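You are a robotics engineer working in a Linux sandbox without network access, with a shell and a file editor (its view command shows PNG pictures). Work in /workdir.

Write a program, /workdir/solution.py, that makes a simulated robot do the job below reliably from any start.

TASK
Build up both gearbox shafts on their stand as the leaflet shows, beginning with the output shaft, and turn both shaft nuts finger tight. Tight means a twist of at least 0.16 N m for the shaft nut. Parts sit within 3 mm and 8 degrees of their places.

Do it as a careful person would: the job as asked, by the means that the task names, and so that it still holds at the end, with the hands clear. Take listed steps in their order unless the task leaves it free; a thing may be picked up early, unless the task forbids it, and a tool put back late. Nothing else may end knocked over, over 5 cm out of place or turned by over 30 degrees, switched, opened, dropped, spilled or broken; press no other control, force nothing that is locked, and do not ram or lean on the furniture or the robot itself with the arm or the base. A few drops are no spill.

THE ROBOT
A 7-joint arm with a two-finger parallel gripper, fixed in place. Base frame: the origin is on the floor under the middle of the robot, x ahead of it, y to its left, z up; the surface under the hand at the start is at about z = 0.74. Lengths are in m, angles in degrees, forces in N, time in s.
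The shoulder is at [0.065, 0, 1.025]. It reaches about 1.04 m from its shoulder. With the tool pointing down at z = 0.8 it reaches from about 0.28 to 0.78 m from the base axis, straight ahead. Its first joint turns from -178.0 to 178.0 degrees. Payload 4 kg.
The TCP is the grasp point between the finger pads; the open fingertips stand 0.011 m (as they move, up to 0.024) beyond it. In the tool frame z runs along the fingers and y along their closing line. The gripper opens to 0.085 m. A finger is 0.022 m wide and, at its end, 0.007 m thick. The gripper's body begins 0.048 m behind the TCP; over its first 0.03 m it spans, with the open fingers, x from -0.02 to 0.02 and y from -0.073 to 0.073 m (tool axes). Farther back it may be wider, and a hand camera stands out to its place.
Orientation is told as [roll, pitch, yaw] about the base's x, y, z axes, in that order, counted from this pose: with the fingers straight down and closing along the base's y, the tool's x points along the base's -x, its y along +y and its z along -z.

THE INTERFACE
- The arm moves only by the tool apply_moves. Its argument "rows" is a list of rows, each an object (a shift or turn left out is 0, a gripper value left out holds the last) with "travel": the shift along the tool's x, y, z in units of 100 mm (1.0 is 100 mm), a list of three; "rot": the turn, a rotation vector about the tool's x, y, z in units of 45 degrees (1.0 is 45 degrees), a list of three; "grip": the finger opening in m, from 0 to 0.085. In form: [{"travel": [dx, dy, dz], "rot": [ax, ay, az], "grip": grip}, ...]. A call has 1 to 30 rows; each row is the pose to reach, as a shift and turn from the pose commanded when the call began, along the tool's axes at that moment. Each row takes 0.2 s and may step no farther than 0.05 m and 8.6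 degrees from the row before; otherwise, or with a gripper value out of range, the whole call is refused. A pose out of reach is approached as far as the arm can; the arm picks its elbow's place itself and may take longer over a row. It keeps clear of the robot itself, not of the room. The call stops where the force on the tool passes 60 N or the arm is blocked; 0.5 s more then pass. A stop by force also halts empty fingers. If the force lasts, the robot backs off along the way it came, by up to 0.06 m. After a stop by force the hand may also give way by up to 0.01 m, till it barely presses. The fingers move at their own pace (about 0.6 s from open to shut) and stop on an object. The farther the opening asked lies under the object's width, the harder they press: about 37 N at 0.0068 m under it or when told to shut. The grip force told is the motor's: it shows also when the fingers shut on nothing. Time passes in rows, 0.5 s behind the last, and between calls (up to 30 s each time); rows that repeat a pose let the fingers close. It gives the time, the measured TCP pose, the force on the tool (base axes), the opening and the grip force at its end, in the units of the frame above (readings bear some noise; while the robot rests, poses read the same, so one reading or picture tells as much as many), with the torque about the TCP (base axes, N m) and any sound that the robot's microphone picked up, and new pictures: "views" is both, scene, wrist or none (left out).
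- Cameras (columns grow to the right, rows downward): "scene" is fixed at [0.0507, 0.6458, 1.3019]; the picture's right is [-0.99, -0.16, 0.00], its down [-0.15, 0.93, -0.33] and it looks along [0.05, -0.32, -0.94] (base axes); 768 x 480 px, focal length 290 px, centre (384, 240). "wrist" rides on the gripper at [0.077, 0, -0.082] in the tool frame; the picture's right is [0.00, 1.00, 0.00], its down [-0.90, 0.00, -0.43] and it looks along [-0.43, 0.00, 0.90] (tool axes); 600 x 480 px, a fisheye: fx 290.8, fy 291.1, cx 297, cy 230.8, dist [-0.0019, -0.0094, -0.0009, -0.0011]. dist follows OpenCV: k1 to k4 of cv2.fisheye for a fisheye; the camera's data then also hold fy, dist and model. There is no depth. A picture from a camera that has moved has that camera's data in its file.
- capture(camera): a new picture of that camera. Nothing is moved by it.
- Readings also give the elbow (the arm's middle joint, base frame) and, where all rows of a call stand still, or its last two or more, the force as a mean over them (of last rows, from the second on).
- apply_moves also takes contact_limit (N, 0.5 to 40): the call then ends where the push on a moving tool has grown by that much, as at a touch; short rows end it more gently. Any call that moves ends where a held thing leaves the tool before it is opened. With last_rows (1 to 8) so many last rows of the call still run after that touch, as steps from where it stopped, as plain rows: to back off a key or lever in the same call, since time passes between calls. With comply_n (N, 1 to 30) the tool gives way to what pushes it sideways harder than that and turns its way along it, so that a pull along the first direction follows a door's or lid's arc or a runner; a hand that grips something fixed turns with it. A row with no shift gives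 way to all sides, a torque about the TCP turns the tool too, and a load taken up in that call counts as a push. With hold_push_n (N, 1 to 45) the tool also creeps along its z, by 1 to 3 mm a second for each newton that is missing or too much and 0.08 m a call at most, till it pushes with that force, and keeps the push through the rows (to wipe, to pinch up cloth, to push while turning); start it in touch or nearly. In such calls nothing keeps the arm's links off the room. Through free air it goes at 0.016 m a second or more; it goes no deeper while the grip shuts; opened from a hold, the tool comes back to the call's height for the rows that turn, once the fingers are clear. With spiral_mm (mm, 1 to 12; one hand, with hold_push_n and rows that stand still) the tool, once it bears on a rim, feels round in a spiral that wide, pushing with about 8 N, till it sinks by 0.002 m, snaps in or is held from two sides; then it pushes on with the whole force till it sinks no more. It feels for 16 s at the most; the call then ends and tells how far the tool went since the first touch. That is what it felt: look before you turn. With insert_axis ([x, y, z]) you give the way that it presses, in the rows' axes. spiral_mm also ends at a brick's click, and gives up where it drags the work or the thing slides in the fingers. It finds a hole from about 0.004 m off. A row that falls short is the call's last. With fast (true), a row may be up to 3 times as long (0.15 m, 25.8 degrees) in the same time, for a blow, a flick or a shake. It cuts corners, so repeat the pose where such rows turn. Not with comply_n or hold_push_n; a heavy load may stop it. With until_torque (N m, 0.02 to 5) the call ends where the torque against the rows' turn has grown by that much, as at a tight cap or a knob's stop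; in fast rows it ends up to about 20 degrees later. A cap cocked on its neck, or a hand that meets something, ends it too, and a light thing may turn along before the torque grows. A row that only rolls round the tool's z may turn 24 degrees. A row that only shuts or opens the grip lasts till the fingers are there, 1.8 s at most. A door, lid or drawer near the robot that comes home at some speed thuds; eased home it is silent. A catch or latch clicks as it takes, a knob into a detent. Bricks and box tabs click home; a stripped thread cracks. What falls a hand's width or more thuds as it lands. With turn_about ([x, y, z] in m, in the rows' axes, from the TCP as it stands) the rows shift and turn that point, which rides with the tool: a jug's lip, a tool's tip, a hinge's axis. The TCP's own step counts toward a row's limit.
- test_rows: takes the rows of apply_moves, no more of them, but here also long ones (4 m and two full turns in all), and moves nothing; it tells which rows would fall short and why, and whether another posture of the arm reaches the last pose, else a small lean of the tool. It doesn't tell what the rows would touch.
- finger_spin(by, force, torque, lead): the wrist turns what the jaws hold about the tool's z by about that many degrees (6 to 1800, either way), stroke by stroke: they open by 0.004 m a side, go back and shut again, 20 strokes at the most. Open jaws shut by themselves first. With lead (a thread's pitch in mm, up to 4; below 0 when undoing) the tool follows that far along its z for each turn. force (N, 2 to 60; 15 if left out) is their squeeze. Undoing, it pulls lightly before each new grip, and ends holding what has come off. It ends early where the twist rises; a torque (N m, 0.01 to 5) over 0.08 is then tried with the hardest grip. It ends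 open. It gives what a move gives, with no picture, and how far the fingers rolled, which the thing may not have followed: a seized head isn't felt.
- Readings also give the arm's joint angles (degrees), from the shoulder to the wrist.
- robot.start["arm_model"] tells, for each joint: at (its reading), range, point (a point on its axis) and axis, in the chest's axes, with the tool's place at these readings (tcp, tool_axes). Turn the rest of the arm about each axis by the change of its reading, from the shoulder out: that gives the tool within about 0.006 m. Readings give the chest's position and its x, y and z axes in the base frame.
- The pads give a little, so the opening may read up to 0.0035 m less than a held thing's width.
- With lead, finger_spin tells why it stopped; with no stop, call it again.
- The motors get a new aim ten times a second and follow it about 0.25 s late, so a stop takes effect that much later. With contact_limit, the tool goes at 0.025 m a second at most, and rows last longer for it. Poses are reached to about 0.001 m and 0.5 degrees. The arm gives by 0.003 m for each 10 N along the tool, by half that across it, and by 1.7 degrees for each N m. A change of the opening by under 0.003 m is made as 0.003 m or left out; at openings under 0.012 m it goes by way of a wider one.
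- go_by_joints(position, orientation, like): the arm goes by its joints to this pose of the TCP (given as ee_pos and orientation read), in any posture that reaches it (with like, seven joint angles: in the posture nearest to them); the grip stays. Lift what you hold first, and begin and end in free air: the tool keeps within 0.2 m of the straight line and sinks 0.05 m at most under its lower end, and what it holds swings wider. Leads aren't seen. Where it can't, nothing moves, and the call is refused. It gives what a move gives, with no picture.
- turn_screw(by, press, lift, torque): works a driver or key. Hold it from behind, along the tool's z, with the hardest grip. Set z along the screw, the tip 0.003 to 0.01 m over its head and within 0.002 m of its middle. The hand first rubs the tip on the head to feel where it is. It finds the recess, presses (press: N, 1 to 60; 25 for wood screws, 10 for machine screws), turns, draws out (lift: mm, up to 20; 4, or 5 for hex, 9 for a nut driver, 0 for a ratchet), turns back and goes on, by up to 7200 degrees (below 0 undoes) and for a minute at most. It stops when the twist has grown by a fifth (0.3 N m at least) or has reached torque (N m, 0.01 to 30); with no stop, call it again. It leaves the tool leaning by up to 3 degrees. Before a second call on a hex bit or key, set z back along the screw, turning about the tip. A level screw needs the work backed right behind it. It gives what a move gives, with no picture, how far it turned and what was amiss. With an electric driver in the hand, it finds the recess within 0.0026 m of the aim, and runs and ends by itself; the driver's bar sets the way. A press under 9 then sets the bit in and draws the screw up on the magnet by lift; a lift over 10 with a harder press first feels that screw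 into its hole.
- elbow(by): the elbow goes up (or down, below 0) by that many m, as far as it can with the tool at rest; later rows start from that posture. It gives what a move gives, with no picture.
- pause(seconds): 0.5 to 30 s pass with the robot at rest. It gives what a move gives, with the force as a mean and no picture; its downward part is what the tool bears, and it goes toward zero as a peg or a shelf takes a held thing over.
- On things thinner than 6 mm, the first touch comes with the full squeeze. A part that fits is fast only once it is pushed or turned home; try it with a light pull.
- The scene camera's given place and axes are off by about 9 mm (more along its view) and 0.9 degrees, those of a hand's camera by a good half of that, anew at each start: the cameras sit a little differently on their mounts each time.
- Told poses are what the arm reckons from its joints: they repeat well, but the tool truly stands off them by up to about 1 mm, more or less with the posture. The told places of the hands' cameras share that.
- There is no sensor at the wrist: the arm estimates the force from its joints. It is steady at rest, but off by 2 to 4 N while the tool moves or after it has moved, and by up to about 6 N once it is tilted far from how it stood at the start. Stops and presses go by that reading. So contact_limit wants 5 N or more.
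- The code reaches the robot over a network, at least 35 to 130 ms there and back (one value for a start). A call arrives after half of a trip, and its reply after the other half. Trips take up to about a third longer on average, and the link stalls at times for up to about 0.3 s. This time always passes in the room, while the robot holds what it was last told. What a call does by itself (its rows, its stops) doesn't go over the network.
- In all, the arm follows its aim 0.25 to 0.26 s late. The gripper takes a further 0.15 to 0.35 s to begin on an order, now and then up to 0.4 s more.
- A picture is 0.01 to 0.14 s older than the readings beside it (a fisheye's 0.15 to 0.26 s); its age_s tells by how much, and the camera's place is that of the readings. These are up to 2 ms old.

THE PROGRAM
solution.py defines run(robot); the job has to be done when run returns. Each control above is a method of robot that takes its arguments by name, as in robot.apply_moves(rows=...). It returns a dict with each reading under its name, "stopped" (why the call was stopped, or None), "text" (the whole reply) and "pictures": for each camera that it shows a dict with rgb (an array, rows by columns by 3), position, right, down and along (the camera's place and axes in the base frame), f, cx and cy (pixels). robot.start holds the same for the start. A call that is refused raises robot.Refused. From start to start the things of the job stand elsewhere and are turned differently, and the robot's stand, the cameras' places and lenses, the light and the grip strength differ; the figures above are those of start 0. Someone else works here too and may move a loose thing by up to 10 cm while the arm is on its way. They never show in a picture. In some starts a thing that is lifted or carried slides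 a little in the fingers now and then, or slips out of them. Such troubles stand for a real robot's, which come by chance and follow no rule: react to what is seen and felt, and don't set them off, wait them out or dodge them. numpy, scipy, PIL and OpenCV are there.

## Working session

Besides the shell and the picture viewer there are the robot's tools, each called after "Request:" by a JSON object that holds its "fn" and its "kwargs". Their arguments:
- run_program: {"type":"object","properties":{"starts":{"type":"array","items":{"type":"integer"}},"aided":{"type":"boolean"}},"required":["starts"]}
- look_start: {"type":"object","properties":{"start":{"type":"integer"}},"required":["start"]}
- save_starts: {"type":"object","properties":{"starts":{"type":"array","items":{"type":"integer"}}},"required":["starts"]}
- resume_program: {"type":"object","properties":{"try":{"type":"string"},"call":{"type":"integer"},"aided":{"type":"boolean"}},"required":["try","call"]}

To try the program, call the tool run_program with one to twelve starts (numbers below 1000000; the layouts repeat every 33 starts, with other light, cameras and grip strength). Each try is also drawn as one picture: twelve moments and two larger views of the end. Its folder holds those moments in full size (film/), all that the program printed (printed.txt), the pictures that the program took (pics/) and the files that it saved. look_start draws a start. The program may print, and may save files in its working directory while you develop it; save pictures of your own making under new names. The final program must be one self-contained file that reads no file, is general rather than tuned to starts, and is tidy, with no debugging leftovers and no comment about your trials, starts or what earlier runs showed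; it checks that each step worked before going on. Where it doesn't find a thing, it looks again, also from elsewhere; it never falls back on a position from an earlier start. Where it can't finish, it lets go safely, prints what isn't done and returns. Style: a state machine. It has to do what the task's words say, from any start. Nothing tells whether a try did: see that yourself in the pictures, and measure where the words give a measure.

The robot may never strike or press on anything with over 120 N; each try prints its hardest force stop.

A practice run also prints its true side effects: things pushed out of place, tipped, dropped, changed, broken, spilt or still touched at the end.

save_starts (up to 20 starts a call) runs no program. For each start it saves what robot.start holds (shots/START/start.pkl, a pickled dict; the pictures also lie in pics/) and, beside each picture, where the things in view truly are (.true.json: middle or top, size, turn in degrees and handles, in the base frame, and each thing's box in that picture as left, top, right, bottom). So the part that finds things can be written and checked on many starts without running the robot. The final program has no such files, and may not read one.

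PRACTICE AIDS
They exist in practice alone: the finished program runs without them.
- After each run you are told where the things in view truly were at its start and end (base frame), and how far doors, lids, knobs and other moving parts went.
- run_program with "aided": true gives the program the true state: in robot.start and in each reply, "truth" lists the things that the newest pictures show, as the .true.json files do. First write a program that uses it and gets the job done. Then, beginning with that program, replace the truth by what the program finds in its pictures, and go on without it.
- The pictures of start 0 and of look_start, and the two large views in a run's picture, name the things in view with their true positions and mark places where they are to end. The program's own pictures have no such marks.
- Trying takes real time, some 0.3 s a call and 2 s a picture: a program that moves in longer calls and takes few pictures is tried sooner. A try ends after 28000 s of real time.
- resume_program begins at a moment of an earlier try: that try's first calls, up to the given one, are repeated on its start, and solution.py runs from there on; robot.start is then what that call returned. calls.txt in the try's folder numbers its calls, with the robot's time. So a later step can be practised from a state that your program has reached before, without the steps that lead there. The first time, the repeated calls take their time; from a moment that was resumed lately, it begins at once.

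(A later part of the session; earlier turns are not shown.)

Request:
{"fn": "run_program", "kwargs": {"starts": [30,31,32,33,34,35], "aided": true}}

```text
start 30: the program ran to its end; ended at 577 s after 374 calls; force stops 0; side effects: none; picture: runs/016_start30/film.png
truly, at the start (base frame, m): ball bearing middle [0.111, 0.514, 0.757], turned -174.0 degrees; needle bush middle [0.026, 0.667, 0.755], turned 42.0 degrees; green ringed gear middle [0.443, 0.646, 0.767], turned 39.0 degrees; baulk ring middle [0.252, 0.387, 0.756], turned -9.0 degrees; synchro hub middle [0.264, 0.668, 0.764], turned -142.0 degrees; baulk ring middle [0.139, 0.695, 0.756], turned -86.0 degrees; needle bush middle [0.336, 0.711, 0.77], turned 15.0 degrees; orange ringed gear middle [0.275, 0.843, 0.763], turned -176.0 degrees; ball bearing middle [0.188, 0.606, 0.759], turned 178.0 degrees; ball bearing middle [0.398, 0.164, 0.756], turned -53.0 degrees; yellow ringed pinion middle [0.653, 0.07, 0.761], turned 129.0 degrees; spacer sleeve middle [0.487, 0.074, 0.76], turned -56.0 degrees; red ringed pinion middle [0.596, 0.194, 0.761], turned -43.0 degrees; spacer sleeve middle [0.748, 0.179, 0.76], turned -85.0 degrees; blue ringed pinion middle [0.319, 0.26, 0.758], turned 34.0 degrees; ball bearing middle [0.688, 0.281, 0.759], turned -117.0 degrees
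truly, at the end (base frame, m): ball bearing middle [0.111, 0.514, 0.757], turned -174.0 degrees; needle bush middle [0.026, 0.667, 0.755], turned 42.0 degrees; green ringed gear middle [0.399, 0.474, 0.807], turned -154.0 degrees; baulk ring middle [0.399, 0.475, 0.824], turned -14.0 degrees; synchro hub middle [0.341, 0.609, 0.782], turned -54.0 degrees; baulk ring middle [0.139, 0.695, 0.756], turned -86.0 degrees; needle bush middle [0.4, 0.475, 0.807], turned -4.0 degrees; orange ringed gear middle [0.275, 0.843, 0.763], turned -176.0 degrees; ball bearing middle [0.4, 0.475, 0.781], turned 48.0 degrees; ball bearing middle [0.398, 0.164, 0.756], turned -53.0 degrees; yellow ringed pinion middle [0.653, 0.07, 0.761], turned 129.0 degrees; spacer sleeve middle [0.487, 0.074, 0.76], turned -56.0 degrees; red ringed pinion middle [0.596, 0.194, 0.761], turned -43.0 degrees; spacer sleeve middle [0.748, 0.179, 0.76], turned -85.0 degrees; blue ringed pinion middle [0.319, 0.26, 0.758], turned 34.0 degrees; ball bearing middle [0.688, 0.281, 0.759], turned -117.0 degrees
Stopped at the synchro hub: could not find it.
Not done: synchro hub (output shaft), baulk ring (output shaft), needle bush (output shaft), orange ringed gear (output shaft), ball bearing (output shaft), shaft nut (output shaft), ball bearing (input shaft), yellow ringed pinion (input shaft), spacer sleeve (input shaft), red ringed pinion (input shaft), spacer sleeve (input shaft), blue ringed pinion (input shaft), ball bearing (input shaft), shaft nut (input shaft)

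start 31: the program ran to its end; ended at 1936 s after 1027 calls; force stops 0; side effects: none; picture: runs/016_start31/film.png
truly, at the start (base frame, m): ball bearing middle [0.4, 0.524, 0.756], turned 53.0 degrees; needle bush middle [0.424, 0.449, 0.77], turned 112.0 degrees; green ringed gear middle [0.682, 0.331, 0.77], turned -85.0 degrees; baulk ring middle [0.438, 0.21, 0.756], turned -169.0 degrees; synchro hub middle [0.733, 0.554, 0.76], turned -54.0 degrees; baulk ring middle [0.506, 0.485, 0.756], turned -53.0 degrees; needle bush middle [0.514, 0.137, 0.77], turned 45.0 degrees; orange ringed gear middle [0.681, 0.434, 0.77], turned 13.0 degrees; ball bearing middle [0.586, 0.322, 0.759], turned -85.0 degrees; ball bearing middle [0.735, -0.036, 0.759], turned 173.0 degrees; yellow ringed pinion middle [0.729, -0.124, 0.761], turned 14.0 degrees; spacer sleeve middle [0.472, -0.29, 0.757], turned -15.0 degrees; red ringed pinion middle [0.449, -0.011, 0.759], turned 3.0 degrees; spacer sleeve middle [0.806, -0.222, 0.755], turned 17.0 degrees; blue ringed pinion middle [0.616, -0.277, 0.761], turned -167.0 degrees; ball bearing middle [0.749, 0.172, 0.759], turned -103.0 degrees
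truly, at the end (base frame, m): ball bearing middle [0.626, 0.199, 0.893], turned 48.0 degrees; green ringed gear middle [0.626, 0.199, 0.807], turned 145.0 degrees; baulk ring middle [0.626, 0.199, 0.824], turned 177.0 degrees; synchro hub middle [0.626, 0.199, 0.837], turned -147.0 degrees; orange ringed gear middle [0.626, 0.199, 0.867], turned 5.0 degrees; ball bearing middle [0.638, 0.064, 0.781], turned -124.0 degrees; yellow ringed pinion middle [0.638, 0.063, 0.798], turned 153.0 degrees; spacer sleeve middle [0.535, 0.099, 0.76], turned 20.0 degrees; red ringed pinion middle [0.638, 0.063, 0.832], turned 86.0 degrees; spacer sleeve middle [0.638, 0.064, 0.815], turned 108.0 degrees; blue ringed pinion middle [0.501, 0.362, 0.761], turned -126.0 degrees; ball bearing middle [0.554, 0.46, 0.778], turned 162.0 degrees; shaft nut middle [0.626, 0.199, 0.908], turned 19.0 degrees; shaft nut middle [0.633, -0.123, 0.759], turned 115.0 degrees; shaft stand middle [0.632, 0.131, 0.832], turned -85.0 degrees; brown kit board middle [0.602, 0.129, 0.746], turned -85.0 degrees
Stopped at the blue ringed pinion: could not pick it up.
Not done: blue ringed pinion (input shaft), ball bearing (input shaft), shaft nut (input shaft)

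start 32: the program ran to its end; ended at 2625 s after 1281 calls; force stops 0; side effects: none; picture: runs/016_start32/film.png
truly, at the start (base frame, m): ball bearing middle [0.42, 0.225, 0.759], turned 42.0 degrees; needle bush middle [0.075, 0.454, 0.77], turned -54.0 degrees; green ringed gear middle [0.415, 0.539, 0.77], turned -121.0 degrees; baulk ring middle [0.131, 0.383, 0.755], turned -138.0 degrees; synchro hub middle [0.291, 0.438, 0.764], turned -38.0 degrees; baulk ring middle [0.185, 0.598, 0.756], turned -57.0 degrees; needle bush middle [0.485, 0.477, 0.77], turned -131.0 degrees; orange ringed gear middle [0.268, 0.666, 0.77], turned 30.0 degrees; ball bearing middle [0.317, 0.194, 0.758], turned -123.0 degrees; ball bearing middle [0.635, 0.003, 0.759], turned -39.0 degrees; yellow ringed pinion middle [0.664, 0.273, 0.761], turned -27.0 degrees; spacer sleeve middle [0.568, 0.2, 0.76], turned -134.0 degrees; red ringed pinion middle [0.413, 0.086, 0.757], turned -119.0 degrees; spacer sleeve middle [0.751, -0.002, 0.756], turned -60.0 degrees; blue ringed pinion middle [0.6, 0.38, 0.759], turned 119.0 degrees; ball bearing middle [0.754, 0.227, 0.756], turned -100.0 degrees
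truly, at the end (base frame, m): ball bearing middle [0.42, 0.369, 0.893], turned -58.0 degrees; green ringed gear middle [0.42, 0.368, 0.807], turned 165.0 degrees; baulk ring middle [0.419, 0.368, 0.824], turned -157.0 degrees; synchro hub middle [0.42, 0.368, 0.837], turned -86.0 degrees; baulk ring middle [0.42, 0.369, 0.85], turned -94.0 degrees; orange ringed gear middle [0.42, 0.369, 0.867], turned -54.0 degrees; ball bearing middle [0.515, 0.271, 0.781], turned -6.0 degrees; yellow ringed pinion middle [0.515, 0.271, 0.798], turned 52.0 degrees; spacer sleeve middle [0.515, 0.272, 0.849], turned -106.0 degrees; red ringed pinion middle [0.515, 0.272, 0.832], turned -2.0 degrees; blue ringed pinion middle [0.515, 0.271, 0.866], turned 175.0 degrees; ball bearing middle [0.515, 0.271, 0.882], turned 148.0 degrees; shaft nut middle [0.42, 0.369, 0.908], turned 153.0 degrees; shaft nut middle [0.515, 0.271, 0.898], turned -175.0 degrees; shaft stand middle [0.467, 0.32, 0.832], turned -46.0 degrees; brown kit board middle [0.446, 0.299, 0.746], turned -46.0 degrees
Both shafts are built up and their nuts are tight.

start 33: the program ran to its end; ended at 2109 s after 999 calls; force stops 0; side effects: none; picture: runs/016_start33/film.png
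truly, at the start (base frame, m): ball bearing middle [0.198, 0.357, 0.759], turned -15.0 degrees; needle bush middle [0.115, 0.451, 0.77], turned 41.0 degrees; green ringed gear middle [0.287, 0.596, 0.77], turned -44.0 degrees; baulk ring middle [0.05, 0.674, 0.756], turned 73.0 degrees; synchro hub middle [0.122, 0.615, 0.764], turned 20.0 degrees; baulk ring middle [0.091, 0.518, 0.756], turned -58.0 degrees; needle bush middle [0.191, 0.673, 0.77], turned -49.0 degrees; orange ringed gear middle [0.167, 0.758, 0.77], turned -149.0 degrees; ball bearing middle [0.204, 0.476, 0.759], turned -27.0 degrees; ball bearing middle [0.371, 0.241, 0.759], turned 41.0 degrees; yellow ringed pinion middle [0.483, 0.118, 0.761], turned -41.0 degrees; spacer sleeve middle [0.39, 0.123, 0.756], turned 87.0 degrees; red ringed pinion middle [0.473, 0.486, 0.761], turned 154.0 degrees; spacer sleeve middle [0.298, 0.284, 0.76], turned 99.0 degrees; blue ringed pinion middle [0.634, 0.149, 0.761], turned -155.0 degrees; ball bearing middle [0.586, 0.271, 0.759], turned 72.0 degrees
truly, at the end (base frame, m): green ringed gear middle [0.33, 0.46, 0.807], turned -178.0 degrees; synchro hub middle [0.33, 0.46, 0.837], turned 47.0 degrees; orange ringed gear middle [0.331, 0.461, 0.867], turned 154.0 degrees; ball bearing middle [0.428, 0.365, 0.781], turned 176.0 degrees; ball bearing middle [0.427, 0.365, 0.882], turned 127.0 degrees; yellow ringed pinion middle [0.427, 0.365, 0.798], turned 56.0 degrees; red ringed pinion middle [0.427, 0.365, 0.832], turned 127.0 degrees; blue ringed pinion middle [0.427, 0.365, 0.866], turned -121.0 degrees; ball bearing middle [0.331, 0.46, 0.893], turned 100.0 degrees; shaft nut middle [0.428, 0.365, 0.898], turned -44.0 degrees; shaft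 nut middle [0.33, 0.46, 0.908], turned -66.0 degrees; shaft stand middle [0.379, 0.413, 0.832], turned -44.0 degrees; brown kit board middle [0.358, 0.391, 0.746], turned -44.0 degrees; gearbox shaft set leaflet middle [0.508, 0.716, 0.873], turned -52.0 degrees
Both shafts are built up and their nuts are tight.

start 34: the program ran to its end; ended at 511 s after 235 calls; force stops 0; side effects: none; picture: runs/016_start34/film.png
truly, at the start (base frame, m): ball bearing middle [0.333, 0.41, 0.759], turned 121.0 degrees; needle bush middle [0.181, 0.377, 0.755], turned -49.0 degrees; green ringed gear middle [0.498, 0.521, 0.77], turned -48.0 degrees; baulk ring middle [0.194, 0.516, 0.756], turned -51.0 degrees; synchro hub middle [0.256, 0.452, 0.764], turned 27.0 degrees; baulk ring middle [0.253, 0.591, 0.756], turned 118.0 degrees; needle bush middle [0.098, 0.561, 0.755], turned -142.0 degrees; orange ringed gear middle [0.435, 0.653, 0.764], turned -89.0 degrees; ball bearing middle [0.632, 0.402, 0.755], turned 69.0 degrees; ball bearing middle [0.673, -0.03, 0.759], turned 28.0 degrees; yellow ringed pinion middle [0.626, -0.089, 0.761], turned -138.0 degrees; spacer sleeve middle [0.469, 0.117, 0.76], turned 172.0 degrees; red ringed pinion middle [0.733, 0.212, 0.761], turned -18.0 degrees; spacer sleeve middle [0.602, 0.023, 0.76], turned 97.0 degrees; blue ringed pinion middle [0.515, 0.047, 0.761], turned -156.0 degrees; ball bearing middle [0.424, 0.225, 0.759], turned -44.0 degrees
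truly, at the end (base frame, m): ball bearing middle [0.479, 0.363, 0.781], turned 113.0 degrees; needle bush middle [0.478, 0.364, 0.807], turned -116.0 degrees; green ringed gear middle [0.722, 0.131, 0.77], turned 22.0 degrees; baulk ring middle [0.194, 0.516, 0.756], turned -51.0 degrees; synchro hub middle [0.256, 0.452, 0.764], turned 27.0 degrees; baulk ring middle [0.253, 0.591, 0.756], turned 118.0 degrees; needle bush middle [0.098, 0.561, 0.755], turned -142.0 degrees; orange ringed gear middle [0.435, 0.653, 0.764], turned -89.0 degrees; ball bearing middle [0.632, 0.402, 0.755], turned 69.0 degrees; ball bearing middle [0.673, -0.03, 0.759], turned 28.0 degrees; yellow ringed pinion middle [0.626, -0.089, 0.761], turned -138.0 degrees; spacer sleeve middle [0.469, 0.117, 0.76], turned 172.0 degrees; red ringed pinion middle [0.733, 0.212, 0.761], turned -18.0 degrees; spacer sleeve middle [0.602, 0.023, 0.76], turned 97.0 degrees; blue ringed pinion middle [0.515, 0.047, 0.761], turned -156.0 degrees; ball bearing middle [0.665, 0.196, 0.778], turned 137.0 degrees
Stopped at the green ringed gear: could not find a way to take it.
Not done: green ringed gear (output shaft), baulk ring (output shaft), synchro hub (output shaft), baulk ring (output shaft), needle bush (output shaft), orange ringed gear (output shaft), ball bearing (output shaft), shaft nut (output shaft), ball bearing (input shaft), yellow ringed pinion (input shaft), spacer sleeve (input shaft), red ringed pinion (input shaft), spacer sleeve (input shaft), blue ringed pinion (input shaft), ball bearing (input shaft), shaft nut (input shaft)

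start 35: the program ran to its end; ended at 2115 s after 1061 calls; force stops 0; side effects: none; picture: runs/016_start35/film.png
truly, at the start (base frame, m): ball bearing middle [0.156, 0.537, 0.759], turned -33.0 degrees; needle bush middle [0.332, 0.304, 0.77], turned 37.0 degrees; green ringed gear middle [0.397, 0.589, 0.77], turned -47.0 degrees; baulk ring middle [0.062, 0.483, 0.756], turned -45.0 degrees; synchro hub middle [0.123, 0.619, 0.764], turned 146.0 degrees; baulk ring middle [0.135, 0.425, 0.756], turned -16.0 degrees; needle bush middle [0.525, 0.555, 0.756], turned -48.0 degrees; orange ringed gear middle [0.258, 0.64, 0.77], turned -143.0 degrees; ball bearing middle [0.261, 0.459, 0.759], turned 140.0 degrees; ball bearing middle [0.85, 0.165, 0.756], turned -177.0 degrees; yellow ringed pinion middle [0.667, 0.167, 0.761], turned -19.0 degrees; spacer sleeve middle [0.418, 0.173, 0.76], turned 172.0 degrees; red ringed pinion middle [0.552, 0.443, 0.761], turned -143.0 degrees; spacer sleeve middle [0.57, 0.109, 0.76], turned 142.0 degrees; blue ringed pinion middle [0.632, 0.407, 0.76], turned 43.0 degrees; ball bearing middle [0.611, 0.278, 0.759], turned -108.0 degrees
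truly, at the end (base frame, m): ball bearing middle [0.412, 0.426, 0.893], turned -62.0 degrees; green ringed gear middle [0.412, 0.425, 0.807], turned -126.0 degrees; baulk ring middle [0.412, 0.426, 0.85], turned -61.0 degrees; synchro hub middle [0.412, 0.426, 0.837], turned 17.0 degrees; baulk ring middle [0.412, 0.425, 0.824], turned -44.0 degrees; orange ringed gear middle [0.411, 0.426, 0.867], turned -82.0 degrees; ball bearing middle [0.512, 0.334, 0.882], turned -37.0 degrees; yellow ringed pinion middle [0.512, 0.334, 0.798], turned -6.0 degrees; spacer sleeve middle [0.512, 0.334, 0.849], turned 136.0 degrees; red ringed pinion middle [0.512, 0.335, 0.832], turned -158.0 degrees; spacer sleeve middle [0.512, 0.335, 0.815], turned 166.0 degrees; blue ringed pinion middle [0.512, 0.334, 0.866], turned 98.0 degrees; ball bearing middle [0.512, 0.334, 0.781], turned -36.0 degrees; shaft nut middle [0.512, 0.334, 0.898], turned 64.0 degrees; shaft nut middle [0.411, 0.426, 0.908], turned 65.0 degrees; shaft stand middle [0.462, 0.38, 0.832], turned -42.0 degrees
Both shafts are built up and their nuts are tight.
```

```bash
cd /workdir && N=200 python dev/sum.py 016 | grep -v "pick .*-> survey\|inspect .*tilt 9[0-3] .*-> pick\|toppled.*False" | cut -c1-125 | awk '/^==/{n=0} {n++; if(n<=22) print}'
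```

```text
== 016_start30 t 575 j3 55 drops 0 surveys 9 touches 2 cpu 77.0
 0 aim ball b t150 moved 20.9 0 fit [ 2.1 -0.1 20.7] c0.21 e0.34 true [ 0. 0. -0.] tilt 0 -> carry
 0 aim ball b t152 moved 0.3 0 fit [ 0.3 -0. 0.2] c0.37 e0.37 true [ -1.8 -0.3 -20.5] tilt 0 -> thread
 * thread  hold_push_n,spiral_mm,insert_axis t 175.1 z 0.9256 F [1.8, 0.7, 7.8] w 0.0504 {'the tool went since the first touc
 0 check_seat ball b t193 UNSEEN true [-46.5 43.2 -14.5] 163 UNSEEN true [-46.5 43.2 -14.5] 163 UNSEEN true [-46.5 43.2 -14.5
 * pick  contact_limit t 329.4 z 0.8004 F [0.1, 2.4, -0.6] w 0.0509 row 8: changed by was asked; the commanded pose n {'row 8
 * toppled green ringed gear True [-0.24 -0.08 0. ] 112
 * pick  t 472.9 z 0.8192 F [1.7, 1.2, 0.1] w 0.0739 {'out of reach, approached as far as the arm can': "row 6 (row 6: the ar
 * survey  t 474.2 z 0.8231 F [0.9, 1.5, -0.3] w 0.0848 {'out of reach, approached as far as the arm can': "row 1 (row 1: the
 * survey  t 475.0 z 0.827 F [1.5, 1.9, -0.1] w 0.0848 {'out of reach, approached as far as the arm can': "row 1 (row 1: the 
 * survey  contact_limit t 475.8 z 0.8309 F [0.9, 2.0, 0.6] w 0.0848 {'out of reach, approached as far as the arm can': "row 
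 * survey  t 476.6 z 0.8321 F [0.7, 2.7, 0.6] w 0.0848 {'out of reach, approached as far as the arm can': "row 1 (row 1: the 
 * survey  t 477.4 z 0.8318 F [0.7, 2.7, 0.6] w 0.0848 {'out of reach, approached as far as the arm can': "row 1 (row 1: the 
 * survey  contact_limit t 478.2 z 0.8319 F [0.7, 2.7, 0.5] w 0.0848 {'out of reach, approached as far as the arm can': "row 
 * survey  t 479.0 z 0.8319 F [0.7, 2.7, 0.5] w 0.0848 {'out of reach, approached as far as the arm can': "row 1 (row 1: the 
 * survey  t 479.8 z 0.8319 F [0.8, 2.8, 0.6] w 0.0848 {'out of reach, approached as far as the arm can': "row 1 (row 1: the 
 * survey  contact_limit t 480.6 z 0.8319 F [0.8, 2.7, 0.6] w 0.0848 {'out of reach, approached as far as the arm can': "row 
 * survey  t 481.4 z 0.8319 F [0.7, 2.8, 0.5] w 0.0848 {'out of reach, approached as far as the arm can': "row 1 (row 1: the 
 * survey  t 482.2 z 0.8319 F [0.8, 2.7, 0.5] w 0.0848 {'out of reach, approached as far as the arm can': "row 1 (row 1: the 
 * survey  contact_limit t 483.0 z 0.8319 F [0.8, 2.8, 0.5] w 0.0848 {'out of reach, approached as far as the arm can': "row 
 * survey  t 483.8 z 0.8319 F [0.7, 2.7, 0.5] w 0.0848 {'out of reach, approached as far as the arm can': "row 1 (row 1: the 
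 * survey  t 484.6 z 0.8319 F [0.8, 2.6, 0.5] w 0.0848 {'out of reach, approached as far as the arm can': "row 1 (row 1: the 
== 016_start31 t 1931 j3 66 drops 0 surveys 13 touches 6 cpu 198.
 0 survey ball b t120 missing 1 -> choose
 2 survey green t254 missing 1 -> choose
 4 survey synchr t383 missing 1 -> choose
 7 survey orange t548 missing 1 -> choose
 7 aim orange t579 moved 3.3 0 fit [-2.2 0.1 2.4] c-0.06 e0.43 true [-1.1 0.7 1.4] tilt 1 -> set_down
 7 set_down orange t590 -> inspect
 8 survey ball b t678 missing 1 -> choose
 * pick  contact_limit t 750.1 z 0.7987 F [1.0, 2.7, -1.5] w 0.0299 row 7: changed by was asked; the commanded pose n {'row 7
 9 survey shaft t776 missing 1 -> choose
 * pick  contact_limit t 794.7 z 0.8152 F [-0.8, -1.3, 3.2] w 0.0483 row 8: changed by was asked; the commanded pose n {'row 
 9 pick shaft t796 dw 18.3 -> inspect
 9 pick shaft t812 dw 4.5 -> carry
10 survey ball b t1002 missing 1 -> choose
10 aim ball b t1036 moved 0.3 1 fit [-0.2 -0. -0.2] c0.52 e0.14 true [-1.3 -0.6 0.5] tilt 0 -> thread
11 survey yellow t1100 missing 1 -> choose
11 aim yellow t1131 moved 0.4 0 fit [-0.3 -0. -0.2] c2.36 e0.17 true [-1.2 -0.1 1.2] tilt 1 -> thread
12 survey spacer t1198 missing 1 -> choose
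12 aim spacer t1225 moved 7.2 0 fit [ 4.6 0. -5.5] c2.33 e0.77 true [-0.6 -0.1 0.6] tilt 0 -> carry
 * thread  hold_push_n,spiral_mm,insert_axis t 1243.1 z 0.8338 F [-0.6, 0.5, -0.9] w 0.0336 {'the tool went since the first t
13 survey red ri t1299 missing 1 -> choose
13 aim red ri t1327 moved 0.1 0 fit [-0.1 -0. -0.1] c0.49 e0.13 true [-1. 0.3 2.4] tilt 0 -> thread
== 016_start32 t 2620 j3 87 drops 5 surveys 27 touches 10 cpu 330.
 0 survey ball b t118 missing 1 -> choose
 0 survey ball b t312 missing 1 -> choose
 2 inspect green t526 -> survey
 2 aim green t599 moved 6.1 38 fit [0.4 0. 6.1] c0.81 e0.34 true [ 0.1 -0.1 7.8] tilt 36 -> carry
 2 aim green t603 moved 0.2 0 fit [-0.2 0. -0.1] c-1.11 e0.31 true [-0.8 -0.4 2.1] tilt 2 -> thread
 4 aim synchr t756 moved 4.0 0 fit [ 3.7 0.2 -1.7] c1.17 e0.53 true [ 0.2 -0.3 1. ] tilt 0 -> carry
 * thread  hold_push_n,spiral_mm,insert_axis t 771.7 z 0.9102 F [0.0, 1.2, -3.5] w 0.058 row 5: it sank and bears again, or i
 4 check_seat synchr t778 off [-0. -0.1 72.1] tilt 1 c2.73 e0.37 true [ 1.6 -2.2 67.4] 8 -> pick
 4 aim synchr t789 moved 6.7 1 fit [-1.6 0.4 6.5] c2.03 e0.43 true [-0.9 0.3 5.7] tilt 6 -> carry
 * thread  hold_push_n,spiral_mm,insert_axis t 931.0 z 0.8828 F [-1.5, -2.1, -0.8] w 0.0312 row 5: it sank and bears again, o
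 7 aim orange t1025 moved 0.1 0 fit [0.1 0.1 0.1] c-0.32 e0.36 true [-0. -0.2 0.9] tilt 1 -> set_down
 7 set_down orange t1035 -> inspect
 7 aim orange t1064 moved 2.6 0 fit [ 0.6 -0.2 2.5] c1.59 e0.60 true [0.6 0.3 2.3] tilt 1 -> thread
 8 aim ball b t1161 moved 0.1 0 fit [0. 0.1 0.1] c-0.75 e0.20 true [-0. 0.4 0.3] tilt 0 -> thread
 9 inspect shaft t1244 [0.1936 0.473 0.767 ] tilt 88 s5.9 c2.93 e0.53 skew 75 lean 13 roll 58 grip 14.0 -> pick
 9 pick shaft t1253 dw 4.4 -> carry
 9 aim shaft t1258 moved 5.3 0 fit [ 2.6 0.4 -4.6] c1.44 e0.41 -> carry
10 survey ball b t1467 missing 1 -> choose
11 survey yellow t1571 missing 2 -> choose
11 inspect yellow t1623 -> survey
11 inspect yellow t1662 -> survey
== 016_start33 t 2104 j3 86 drops 0 surveys 17 touches 5 cpu 206.
 * pick  t 232.2 z 0.8471 F [0.0, -1.0, -6.9] w 0.0508 {'out of reach, approached as far as the arm can': 'row 18 (row 18: jo
 * survey  t 264.9 z 0.9949 F [1.3, -1.2, 2.0] w 0.0852 {'out of reach, approached as far as the arm can': 'row 9 (row 9: joi
 * survey go_by_joints t 282.1 z 1.0797 F [0.2, -1.0, -0.2] w 0.0852 
 4 aim synchr t459 moved 5.9 0 fit [ 5.7 0.3 -1.8] c2.11 e0.56 true [1. 0.2 3. ] tilt 1 -> carry
 * thread  hold_push_n,spiral_mm,insert_axis t 484.4 z 0.9108 F [-0.9, 2.7, 5.1] w 0.058 {'the tool went since the first touc
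 * thread  hold_push_n,spiral_mm,insert_axis t 494.8 z 0.911 F [4.1, 0.8, -3.3] w 0.058 row 5: it sank and bears again, or is
 4 check_seat synchr t501 off [-0.2 -0.2 71.9] tilt 1 c2.10 e0.38 true [-1.7 1.2 67.4] 8 -> pick
 4 aim synchr t512 moved 6.3 0 fit [-1.5 0.7 6.1] c1.47 e0.39 true [-0.6 -0.1 4.7] tilt 8 -> carry
 4 aim synchr t515 moved 0.3 0 fit [ 0.3 -0.1 0.2] c1.69 e0.39 true [ 1.2 -0.3 -0.8] tilt 7 -> thread
 * thread  hold_push_n,spiral_mm,insert_axis t 530.7 z 0.9171 F [1.0, 0.5, 0.4] w 0.0595 row 5: it sank and bears again, or i
 * thread  hold_push_n,spiral_mm,insert_axis t 545.4 z 0.8648 F [1.9, -2.7, 0.3] w 0.0588 row 5: it sank and bears again, or 
 7 aim orange t708 moved 0.2 0 fit [0.1 0.1 0.2] c1.19 e0.42 true [ 0.3 -0.7 1.2] tilt 0 -> set_down
 7 set_down orange t726 -> inspect
 8 survey ball b t813 missing 1 -> choose
 9 survey shaft t912 missing 1 -> choose
 9 pick shaft t936 dw 4.3 -> carry
10 survey ball b t1137 missing 1 -> choose
10 aim ball b t1168 moved 2.6 0 fit [-2.3 0.1 1.1] c0.13 e0.24 true [-0.6 -0.2 0.1] tilt 0 -> thread
11 survey yellow t1235 missing 1 -> choose
11 aim yellow t1268 moved 0.1 0 fit [0.1 0.1 0.1] c0.66 e0.20 true [0.9 0.2 0.2] tilt 0 -> thread
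12 survey spacer t1334 missing 1 -> choose
== 016_start34 t 504 j3 33 drops 0 surveys 2 touches 0 cpu 99.7
 0 survey ball b t118 missing 1 -> choose
 * toppled green ringed gear True [0.3 0.04 0. ] 108
 2 survey green t264 missing 1 -> choose
 2 inspect green t284 -> drag
 2 drag green t301 -> inspect
 2 inspect green t312 -> inspect
 2 inspect green t322 -> drag
 2 drag green t342 -> inspect
 2 inspect green t353 -> inspect
 2 inspect green t364 -> drag
 2 drag green t381 -> inspect
 2 inspect green t393 -> inspect
 2 inspect green t404 -> drag
 2 drag green t423 -> inspect
 2 inspect green t435 -> inspect
 2 inspect green t445 -> drag
 2 drag green t462 -> inspect
 2 inspect green t474 -> inspect
 2 inspect green t485 -> drag
 2 drag green t504 -> inspect
== 016_start35 t 2110 j3 103 drops 2 surveys 19 touches 4 cpu 201.
 0 aim ball b t148 moved 0.2 0 fit [-0.2 0. -0.1] c-0.73 e0.14 true [ 0.7 -0.7 0.1] tilt 0 -> thread
 * pick  contact_limit t 228.6 z 0.7958 F [3.8, 0.6, -5.9] w 0.0491 row 9: changed by was asked; the commanded pose n {'row 9
 * toppled green ringed gear True [ 0.36 -0.12 0. ] 112
 * toppled orange ringed gear True [-0.36 0. 0. ] 112
 7 inspect orange t587 [0.1561 0.6227 0.7699] tilt 180 s55.0 c2.39 e0.57 skew 150 lean 30 roll -3 grip 17.0 -> pick
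 7 carry orange t597 -> set_down
 7 set_down orange t607 -> inspect
 7 aim orange t631 moved 1.5 0 fit [-1.4 0.1 -0.5] c-0.07 e0.46 true [ 0.6 -0.1 -1. ] tilt 0 -> set_down
 7 set_down orange t641 -> inspect
 9 pick shaft t782 dw 18.3 -> inspect
 9 inspect shaft t790 -> inspect
10 survey ball b t1011 missing 1 -> choose
10 aim ball b t1039 moved 18.7 0 fit [ 4.8 0.7 18.1] c0.84 e0.27 true [ 0.1 -0.4 0.1] tilt 0 -> thread
11 survey yellow t1100 missing 1 -> choose
 * survey  t 1194.2 z 0.9873 F [0.6, 0.5, -2.6] w 0.0853 {'out of reach, approached as far as the arm can': 'row 8 (row 8: jo
12 survey spacer t1204 missing 1 -> choose
 * pick  t 1250.0 z 0.8714 F [0.5, 0.7, -1.5] w 0.0703 {'out of reach, approached as far as the arm can': 'row 2 (row 2: join
13 pick red ri t1252 dw 18.3 -> inspect
 * inspect  t 1288.9 z 0.8489 F [-0.4, 0.0, -0.8] w 0.0853 {'out of reach, approached as far as the arm can': 'row 3 (row 3: 
 * inspect  t 1289.7 z 0.8601 F [-0.2, 1.6, -1.6] w 0.0853 {'out of reach, approached as far as the arm can': 'row 1 (row 1: 
 * inspect  contact_limit t 1290.8 z 0.8718 F [0.2, 1.0, -2.5] w 0.0853 {'out of reach, approached as far as the arm can': 'r
```

```bash
cd /workdir && ls && cat build.sh && wc -l src/*.py && cat src/70_job.py
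```

```text
__pycache__
build.sh
data
dev
pics
runs
shots
solution.py
src
start0
stats.py
#!/bin/bash
# ./build.sh            final program;  ./build.sh dev [extra.py]  with the logger
cd /workdir; cat src/*.py > solution.py
if [ "$1" = dev ]; then cat $2 dev/logger.py >> solution.py; fi
python -m py_compile solution.py && wc -l solution.py
   14 src/10_header.py
   73 src/20_geometry.py
   53 src/25_paints.py
  107 src/30_camera.py
  122 src/35_shapes.py
   45 src/36_parts.py
  131 src/40_stand.py
  203 src/45_finding.py
  115 src/50_arm.py
  214 src/60_planning.py
  378 src/70_job.py
 1455 total


# ---------------------------------------------------------------- the job

SQUEEZE = 0.01
NUT_PITCH_MM, NUT_TORQUE = 1.5, 0.25
NUT_ENTRY = 0.0045
SEAT_TOLERANCE = 0.003

# Places of the stand's frame to look at, each with the side that the camera is on and its distance.
STAND_SIGHTS = [((0, 0, 0.09), 0, 0.237), ((0, 0, 0.09), 180, 0.237)]
BOARD_SIGHTS = [((x, y, 0), 90, 0.33) for x, y in
                ((-0.32, -0.14), (-0.32, 0.09), (0, 0.09), (0.32, 0.09), (0.32, -0.14), (0, -0.15))]
TABLE_SIGHTS = [((x, y, 0), 90, 0.28) for x, y in
                ((-0.17, -0.12), (-0.5, -0.12), (-0.5, 0.15), (-0.17, 0.12), (0.17, 0.12), (0.5, 0.15), (0.5, -0.12), (0.17, -0.12))]


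class Stuck(Exception):
    """The job can't go on."""


class Job:
    """The state machine: each state is a method that returns the next one."""

    def __init__(self, robot):
        self.robot, self.arm = robot, Arm(robot)
        self.first_bearing = bearing_of(self.arm.pose.pos - SHOULDER)
        self.mount, self.white, self.scene = Pose(), np.full(3, 100.0), None
        self.step, self.tries = 0, {}
        self.part = None   # the part of this step, as last seen outside the hand
        self.grasp = None  # how it is to be taken
        self.held = None   # its pose in the tool frame while it is in the hand

    # ---- what the present step is about

    @property
    def shape(self):
        return STEPS[self.step][1]

    @property
    def tip(self):
        return self.scene.stand.to_world(SHAFT_TIPS[STEPS[self.step][0]])

    @property
    def seat(self):
        return BOARD_Z + STEPS[self.step][2] / 1000

    def on_shaft(self, foot):
        return Pose(self.tip * [1, 1, 0] + UP * (foot + self.shape.height / 2))

    def off_shaft(self, pose):
        return np.linalg.norm((pose.pos - self.tip)[:2])

    def count_try(self, what, limit):
        """Counts a try at something within this step and tells how many came before it."""
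        self.tries[what] = self.tries.get(what, -1) + 1
        if self.tries[what] >= limit:
            raise Stuck(f"could not {what}")
        return self.tries[what]

    # ---- moving

    def holding(self):
        return self.held is not None and self.arm.opening > self.shape.width - SQUEEZE + 0.003

    def let_go(self, opening):
        self.arm.grip(opening)
        self.held = None

    def follow_route(self, goal, opening):
        load = self.held.to_world(self.shape.hull[::5]) if self.holding() else None
        route = self.scene.route(self.arm.pose, goal, opening or self.arm.opening, load)
        return route is not None and self.arm.move(*route, grip=opening, step=0.04 if load is None else 0.03)

    def go(self, goal, opening=None):
        """Goes to a pose by a clear way, through the home posture if need be; tells whether it got there."""
        if self.follow_route(goal, opening):
            return True
        if self.held and not self.holding():
            return False
        home = self.scene.home().shifted(UP * 0.055)
        if not self.follow_route(home, None):
            self.arm.move(self.arm.pose.shifted(UP * 0.04), step=0.01, contact_limit=15)
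            return False
        return self.arm.go_by_joints(home) and self.follow_route(goal, opening)

    def lower(self, height):
        """Feels its way straight down to a height; a light, circling push or else a spiral eases the part past a catch."""
        goal = self.arm.pose.at_height(height)
        for _ in range(3):
            if self.arm.move(goal, step=0.005, contact_limit=9) or not self.holding():
                return
            past = self.arm.pose.pos[2] - 0.0018
            pushed = goal.at_height(max(height, past - 0.0017))
            self.arm.move(*[pushed.shifted(turn(UP, way)[:, 0] * 0.0015) for way in range(0, 450, 45)], pushed)
            if self.holding() and self.arm.pose.pos[2] > max(past, height + 0.005):
                self.arm.note(self.robot.apply_moves(rows=[{}] * 5, hold_push_n=8, spiral_mm=4,
                                                     insert_axis=(-UP @ self.arm.pose.rot).tolist()))
                goal = Pose(self.arm.pose.pos, goal.rot).at_height(height)
            if not self.holding() or self.arm.pose.pos[2] > past:
                return

    # ---- looking

    def picture(self):
        self.arm.note(self.robot.pause(seconds=0.5))
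        view = View(self.robot.capture(camera="wrist")["pictures"]["wrist"], self.mount)
        view.hide_hand(self.arm.pose, self.arm.opening)
        return view

    def look_at(self, target, sights, like, distances):
        return [self.picture() for tool in self.scene.vantages(target, sights, like, distances) if self.go(tool, MAX_OPENING)]

    def look_round(self, sights, twist=0):
        stand, views = self.scene.stand, []
        for place, camera_side, distance in sights:
            like = Pose(stand.to_world(place), stand.rot @ turn(UP, camera_side + twist + 180) @ TOOL_DOWN)
            views += self.look_at(like.pos, [(10, 0)], like, [distance, distance + 0.04, distance + 0.08])
        return views

    def read_paints(self, views, without_shafts=False):
        for view in views:
            if without_shafts:
                hide_shafts(view, self.scene.stand)
                for part in self.scene.built:
                    view.hide(part.pose.to_world(part.shape.hull * 1.08))
            white = white_of(view, self.scene.stand)
            self.white = self.white if white is None else white
            view.read_paints(self.white, board_outline(self.scene.stand))
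        return views

    def note_parts(self, views, middle=(0, 0, 0), half=(0.55, 0.26)):
        """Replaces what is known of the loose parts in a rectangle of the stand's frame by what the views show."""
        scene, stand = self.scene, self.scene.stand
        points = grid(*(centre + np.arange(-reach, reach, 0.003) for centre, reach in zip(middle, half)), 0.013)
        found = find_parts(self.read_paints(views, without_shafts=True), stand, stand.to_world(points)) if views else []
        scene.note_loose(found + [part for part in scene.loose if not any(map(part.overlaps, found))
                                  and (beyond(stand.to_local(part.pose.pos), middle, half) > -0.02
                                       or not any(view.shows_well(part) for view in views))])
        return [part for part in found if part in scene.loose]

    def look_along_shaft(self):
        """This step's part as it sits on its shaft, if it shows there from any of three sides."""
        seated, topmost = self.on_shaft(self.seat), self.on_shaft(self.tip[2])
        for twist, share, nearest in ((0, 0, 0.15), (70, 0.5, 0.19), (-140, 0.3, 0.17)):
            target, like = seated.pos + share * (topmost.pos - seated.pos), self.arm.pose @ Pose(rot=turn(UP, twist))
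            views = self.read_paints(self.look_at(target, [(36 - 30 * share, 0)], like, nearest + 0.04 * np.arange(4)))
            part = views and find_threaded_part(self.shape, seated, topmost.pos[2], views, askew=twist != 0)
            if part:
                return part
        return None

    def is_seated(self, part):
        return np.linalg.norm(part.pose.pos - self.on_shaft(self.seat).pos) < SEAT_TOLERANCE and tilt_of(part.pose) < 6

    # ---- planning

    def plan_fitting(self, held, like):
        foot = self.tip[2] - NUT_ENTRY - 0.003 if self.shape is NUT else self.seat
        return self.scene.fitting(self.shape, held, self.tip, foot, like)

    def plan_grasp(self, part):
        """A grasp from which the part can be fitted or, failing that, one by which it can be laid down better."""
        first = None
        for tool, opening, held in itertools.islice(self.scene.grasps(part), 30):
            first = first or (tool, opening, held)
            if self.plan_fitting(held, tool):
                return tool, opening, held
        return first

    # ---- the states

    def find_stand(self):
        """Finds the stand, sets the hand camera right by it, and notes the parts round it."""
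        pan = (0, -45, 45, -90, 90)[self.count_try("find the stand", 5)]
        if self.scene:
            self.go(self.scene.home(), MAX_OPENING)
        self.arm.move(self.arm.pose.at_height(max(1.08, self.arm.pose.pos[2])), grip=MAX_OPENING)
        if pan:
            self.arm.go_by_joints(tool_pose(SHOULDER + turn(UP, self.first_bearing + pan) @ [0.5, 0, 0.08], -UP, 0))
        self.mount = Pose()
        stand = spot_stand([View(self.robot.capture(camera="scene")["pictures"]["scene"]), self.picture()])
        if stand is None:
            return self.find_stand
        self.scene = Scene(stand, self.step)
        views = self.arm.go_by_joints(self.scene.home().shifted(UP * 0.055)) and self.look_round(STAND_SIGHTS + BOARD_SIGHTS)
        if not views:
            return self.find_stand
        stand, self.mount, matching = fit_stand(views, spot_stand(views) or stand)
        if matching < 0.55:
            return self.find_stand
        self.scene = Scene(stand, self.step)
        self.note_parts(views)
        return self.choose

    def survey(self):
        """Looks for the loose parts afresh, from other places each time."""
        before = self.count_try("find it", 6)
        twist = (0, 0, 70, -70, -40, 40)[before]
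        if before % 2:
            self.note_parts(self.look_round(TABLE_SIGHTS, twist), half=(0.72, 0.36))
        else:
            self.note_parts(self.look_round(BOARD_SIGHTS, twist))
        return self.choose

    def choose(self):
        parts = [part for part in self.scene.loose if part.shape is self.shape]
        self.part = min(parts, key=lambda part: self.off_shaft(part.pose), default=None)
        return self.inspect if self.part else self.survey

    def inspect(self):
        """Takes two close pictures of the part to see just how it lies now."""
        twist = (0, 0, 70, -70)[self.count_try("find a way to take it", 12) % 4]
        grasp, place = self.plan_grasp(self.part), self.part.pose.pos
        like = (grasp[0] if grasp else self.scene.home()) @ Pose(rot=turn(UP, twist))
        views = self.look_at(place, [(8, 22), (22, -18)], like, (0.17, 0.22, 0.28, 0.34))
        self.scene.forget(self.part)
        found = self.note_parts(views, self.scene.stand.to_local(place), (0.14, 0.14))
        found = [part for part in found if part.shape is self.shape]
        if not found:
            return self.survey
        self.part = min(found, key=lambda part: np.linalg.norm(part.pose.pos - place))
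        if np.linalg.norm(self.part.pose.pos - place) > 0.025:
            return self.inspect
        self.grasp = self.plan_grasp(self.part)
        return self.pick if self.grasp else self.drag

    def drag(self):
        """Draws a part that the jaws can't get round to where there is more room."""
        poses = self.scene.dragging(self.part)
        if not poses or not self.go(poses[0], MAX_OPENING) or not self.arm.move(poses[1]):
            self.scene.forget(self.part)
            return self.choose
        self.arm.move(poses[2], step=0.002, contact_limit=6)
        self.arm.move(poses[3].at_height(self.arm.pose.pos[2] - 0.0015), step=0.005, contact_limit=18)
        self.part.pose = self.part.pose.shifted((self.arm.pose.pos - poses[2].pos) * [1, 1, 0])
        raised = self.arm.pose.at_height(poses[1].pos[2])
        self.arm.move(raised, backed_off(raised, BACK_OFF), step=0.01)
        return self.inspect

    def pick(self):
        """Takes the part from where it lies, or off the shaft where it has stuck."""
        self.count_try("pick it up", 8)
        tool, opening, held = self.grasp
        threaded = self.off_shaft(self.part.pose) < SHAFT_RADIUS
        look_again = self.check_seat if threaded else self.inspect
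        if not self.go(backed_off(tool, BACK_OFF), opening):
            return look_again
        if self.arm.move(tool, step=0.005, contact_limit=10):
            self.held = held
            self.arm.grip(self.shape.width - SQUEEZE)
        if not self.held or not self.shape.width < self.arm.opening + 0.004 < opening:
            self.let_go(opening)
            self.arm.move(backed_off(tool, BACK_OFF))
            return look_again
        self.scene.forget(self.part)
        clear = tool.shifted(self.on_shaft(self.tip[2] + HOVER).pos - self.part.pose.pos) if threaded else lifted(tool)
        self.arm.move(clear, step=0.012)
        return self.carry

    def carry(self):
        if not self.holding():
            return self.recover
        self.count_try("bring it to its shaft", 20)
        fitting = self.plan_fitting(self.held, self.grasp[0])
        if not fitting or self.tries.get("seat it", 0) >= 2 + 2 * (self.tries.get("set it down", -1) + 1):
            return self.set_down
        return self.aim if self.go(fitting[0]) and self.holding() else self.carry

    def aim(self):
        """Sees how the part sits in the fingers, now that it is over the shaft."""
        [view], tool = self.read_paints([self.picture()]), self.arm.pose
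        if not self.holding():
            return self.recover
        expected = tool @ self.held
        part = fit_held_part(self.shape, expected, tool, view, trust=0.2 if "get it on its shaft" in self.tries else 1.0)
        if self.shape in DOG_TEETH_SIDES and part.edges < 0.5 and not teeth_agree(self.shape, part.pose, [view]):
            return self.set_down
        if part.edges < 0.3:
            return self.thread
        self.held = tool.inverse() @ part.pose
        distance, angle = part.pose.gap_to(expected)
        return self.thread if distance < 0.004 and angle < 5 and self.plan_fitting(self.held, self.grasp[0]) else self.carry

    def thread(self):
        """Lowers the part over the shaft, and keeps hold of it unless the shaft has entered it."""
        before = self.count_try("get it on its shaft", 8)
        hover, low = self.plan_fitting(self.held, self.grasp[0])
        entered = hover.pos[2] - HOVER - (NUT_ENTRY / 2 if self.shape is NUT else 0.006)
        if not self.arm.move(hover, hover.shifted(UP * (0.008 - HOVER))):
            return self.carry
        self.lower(low.pos[2])
        if not self.holding() or self.arm.pose.pos[2] < entered:
            return self.release
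        self.arm.move(self.arm.pose.at_height(hover.pos[2]), step=0.015)
        return self.set_down if before % 2 else self.carry

    def release(self):
        over_the_shaft = self.arm.pose.shifted(UP * (self.on_shaft(self.tip[2] + HOVER).pos - (self.arm.pose @ self.held).pos))
        self.let_go(release_opening(self.shape))
        self.arm.move(over_the_shaft, step=0.015)
        return self.check_seat

    def check_seat(self):
        self.count_try("seat it", 8)
        self.part = self.look_along_shaft()
        if self.part is None:
            return self.survey
        if self.shape is NUT:
            if self.part.pose.pos[2] < self.on_shaft(self.tip[2] - NUT_ENTRY / 2).pos[2]:
                return self.tighten
        elif self.is_seated(self.part):
            return self.next_step
        self.grasp = self.plan_grasp(self.part)
        return self.pick if self.grasp else self.check_seat

    def tighten(self):
        """Spins the nut down by its flats till the torque is reached, and sees that it has come down."""
        self.count_try("tighten it", 3)
        place = self.tip * [1, 1, 0] + UP * (self.part.pose.pos[2] + fingertip_reach(NUT.width) - 0.004)
        tools = [Pose(place, turn(UP, bearing_of(self.part.pose.rot[:, 0]) + way) @ TOOL_DOWN) for way in range(30, 360, 60)]
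        tool, stop = min(tools, key=lambda tool: abs(roll_of(tool))), None
        if self.go(backed_off(tool, 0.03), release_opening(NUT)) and self.arm.move(tool, step=0.005, contact_limit=10):
            for _ in range(4):
                stop = stop or self.arm.note(self.robot.finger_spin(by=1800, lead=NUT_PITCH_MM, torque=NUT_TORQUE))["stopped"]
        self.let_go(release_opening(NUT))
        self.arm.move(self.arm.pose.shifted(UP * 0.04))
        nut = self.look_along_shaft() if stop and "rose to the torque asked" in stop else None
        return self.next_step if nut and self.is_seated(nut) else self.check_seat

    def next_step(self):
        self.scene.built.append(self.scene.seated(self.step))
        self.step, self.tries = self.step + 1, {}
        return self.choose if self.step < len(STEPS) else None

    def set_down(self):
        """Lays the part on a free place of the board, to take it anew."""
        if not self.holding():
            return self.recover
        self.count_try("set it down", 8)
        tool = self.scene.putting_down(self.shape, self.held)
        if not tool or not self.go(tool.shifted(UP * 0.04)):
            return self.set_down
        self.arm.move(tool, step=0.005, contact_limit=8)
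        self.part = Part(self.shape, self.arm.pose @ self.held)
        self.scene.loose.append(self.part)
        self.let_go(release_opening(self.shape))
        self.arm.move(backed_off(self.arm.pose, BACK_OFF), step=0.01)
        return self.find_stand if self.tries.get("get it on its shaft", 0) else self.inspect

    def recover(self):
        """The part has left the fingers: it is sought on the shaft if it was over it, and then all round."""
        over_shaft = self.off_shaft(self.arm.pose @ self.held) < 0.05
        self.let_go(release_opening(self.shape))
        self.arm.note(self.robot.pause(seconds=2))
        return self.check_seat if over_shaft else self.survey

    def clear_hands(self):
        """Lays down what is still held and takes the hand away from the work."""
        with contextlib.suppress(Stuck, self.robot.Refused):
            self.tries = {}
            while self.holding():
                self.set_down()
            if self.scene:
                self.go(self.scene.home(), MAX_OPENING)


def run(robot):
    job = Job(robot)
    state = job.find_stand
    try:
        while state:
            state = state()
        print("Both shafts are built up and their nuts are tight.")
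    except (Stuck, robot.Refused) as trouble:
        print(f"Stopped at the {job.shape.name}: {trouble}.")
        print("Not done:", ", ".join(f"{shape.name} ({shaft} shaft)" for shaft, shape, _ in STEPS[job.step:]))
    job.clear_hands()
```

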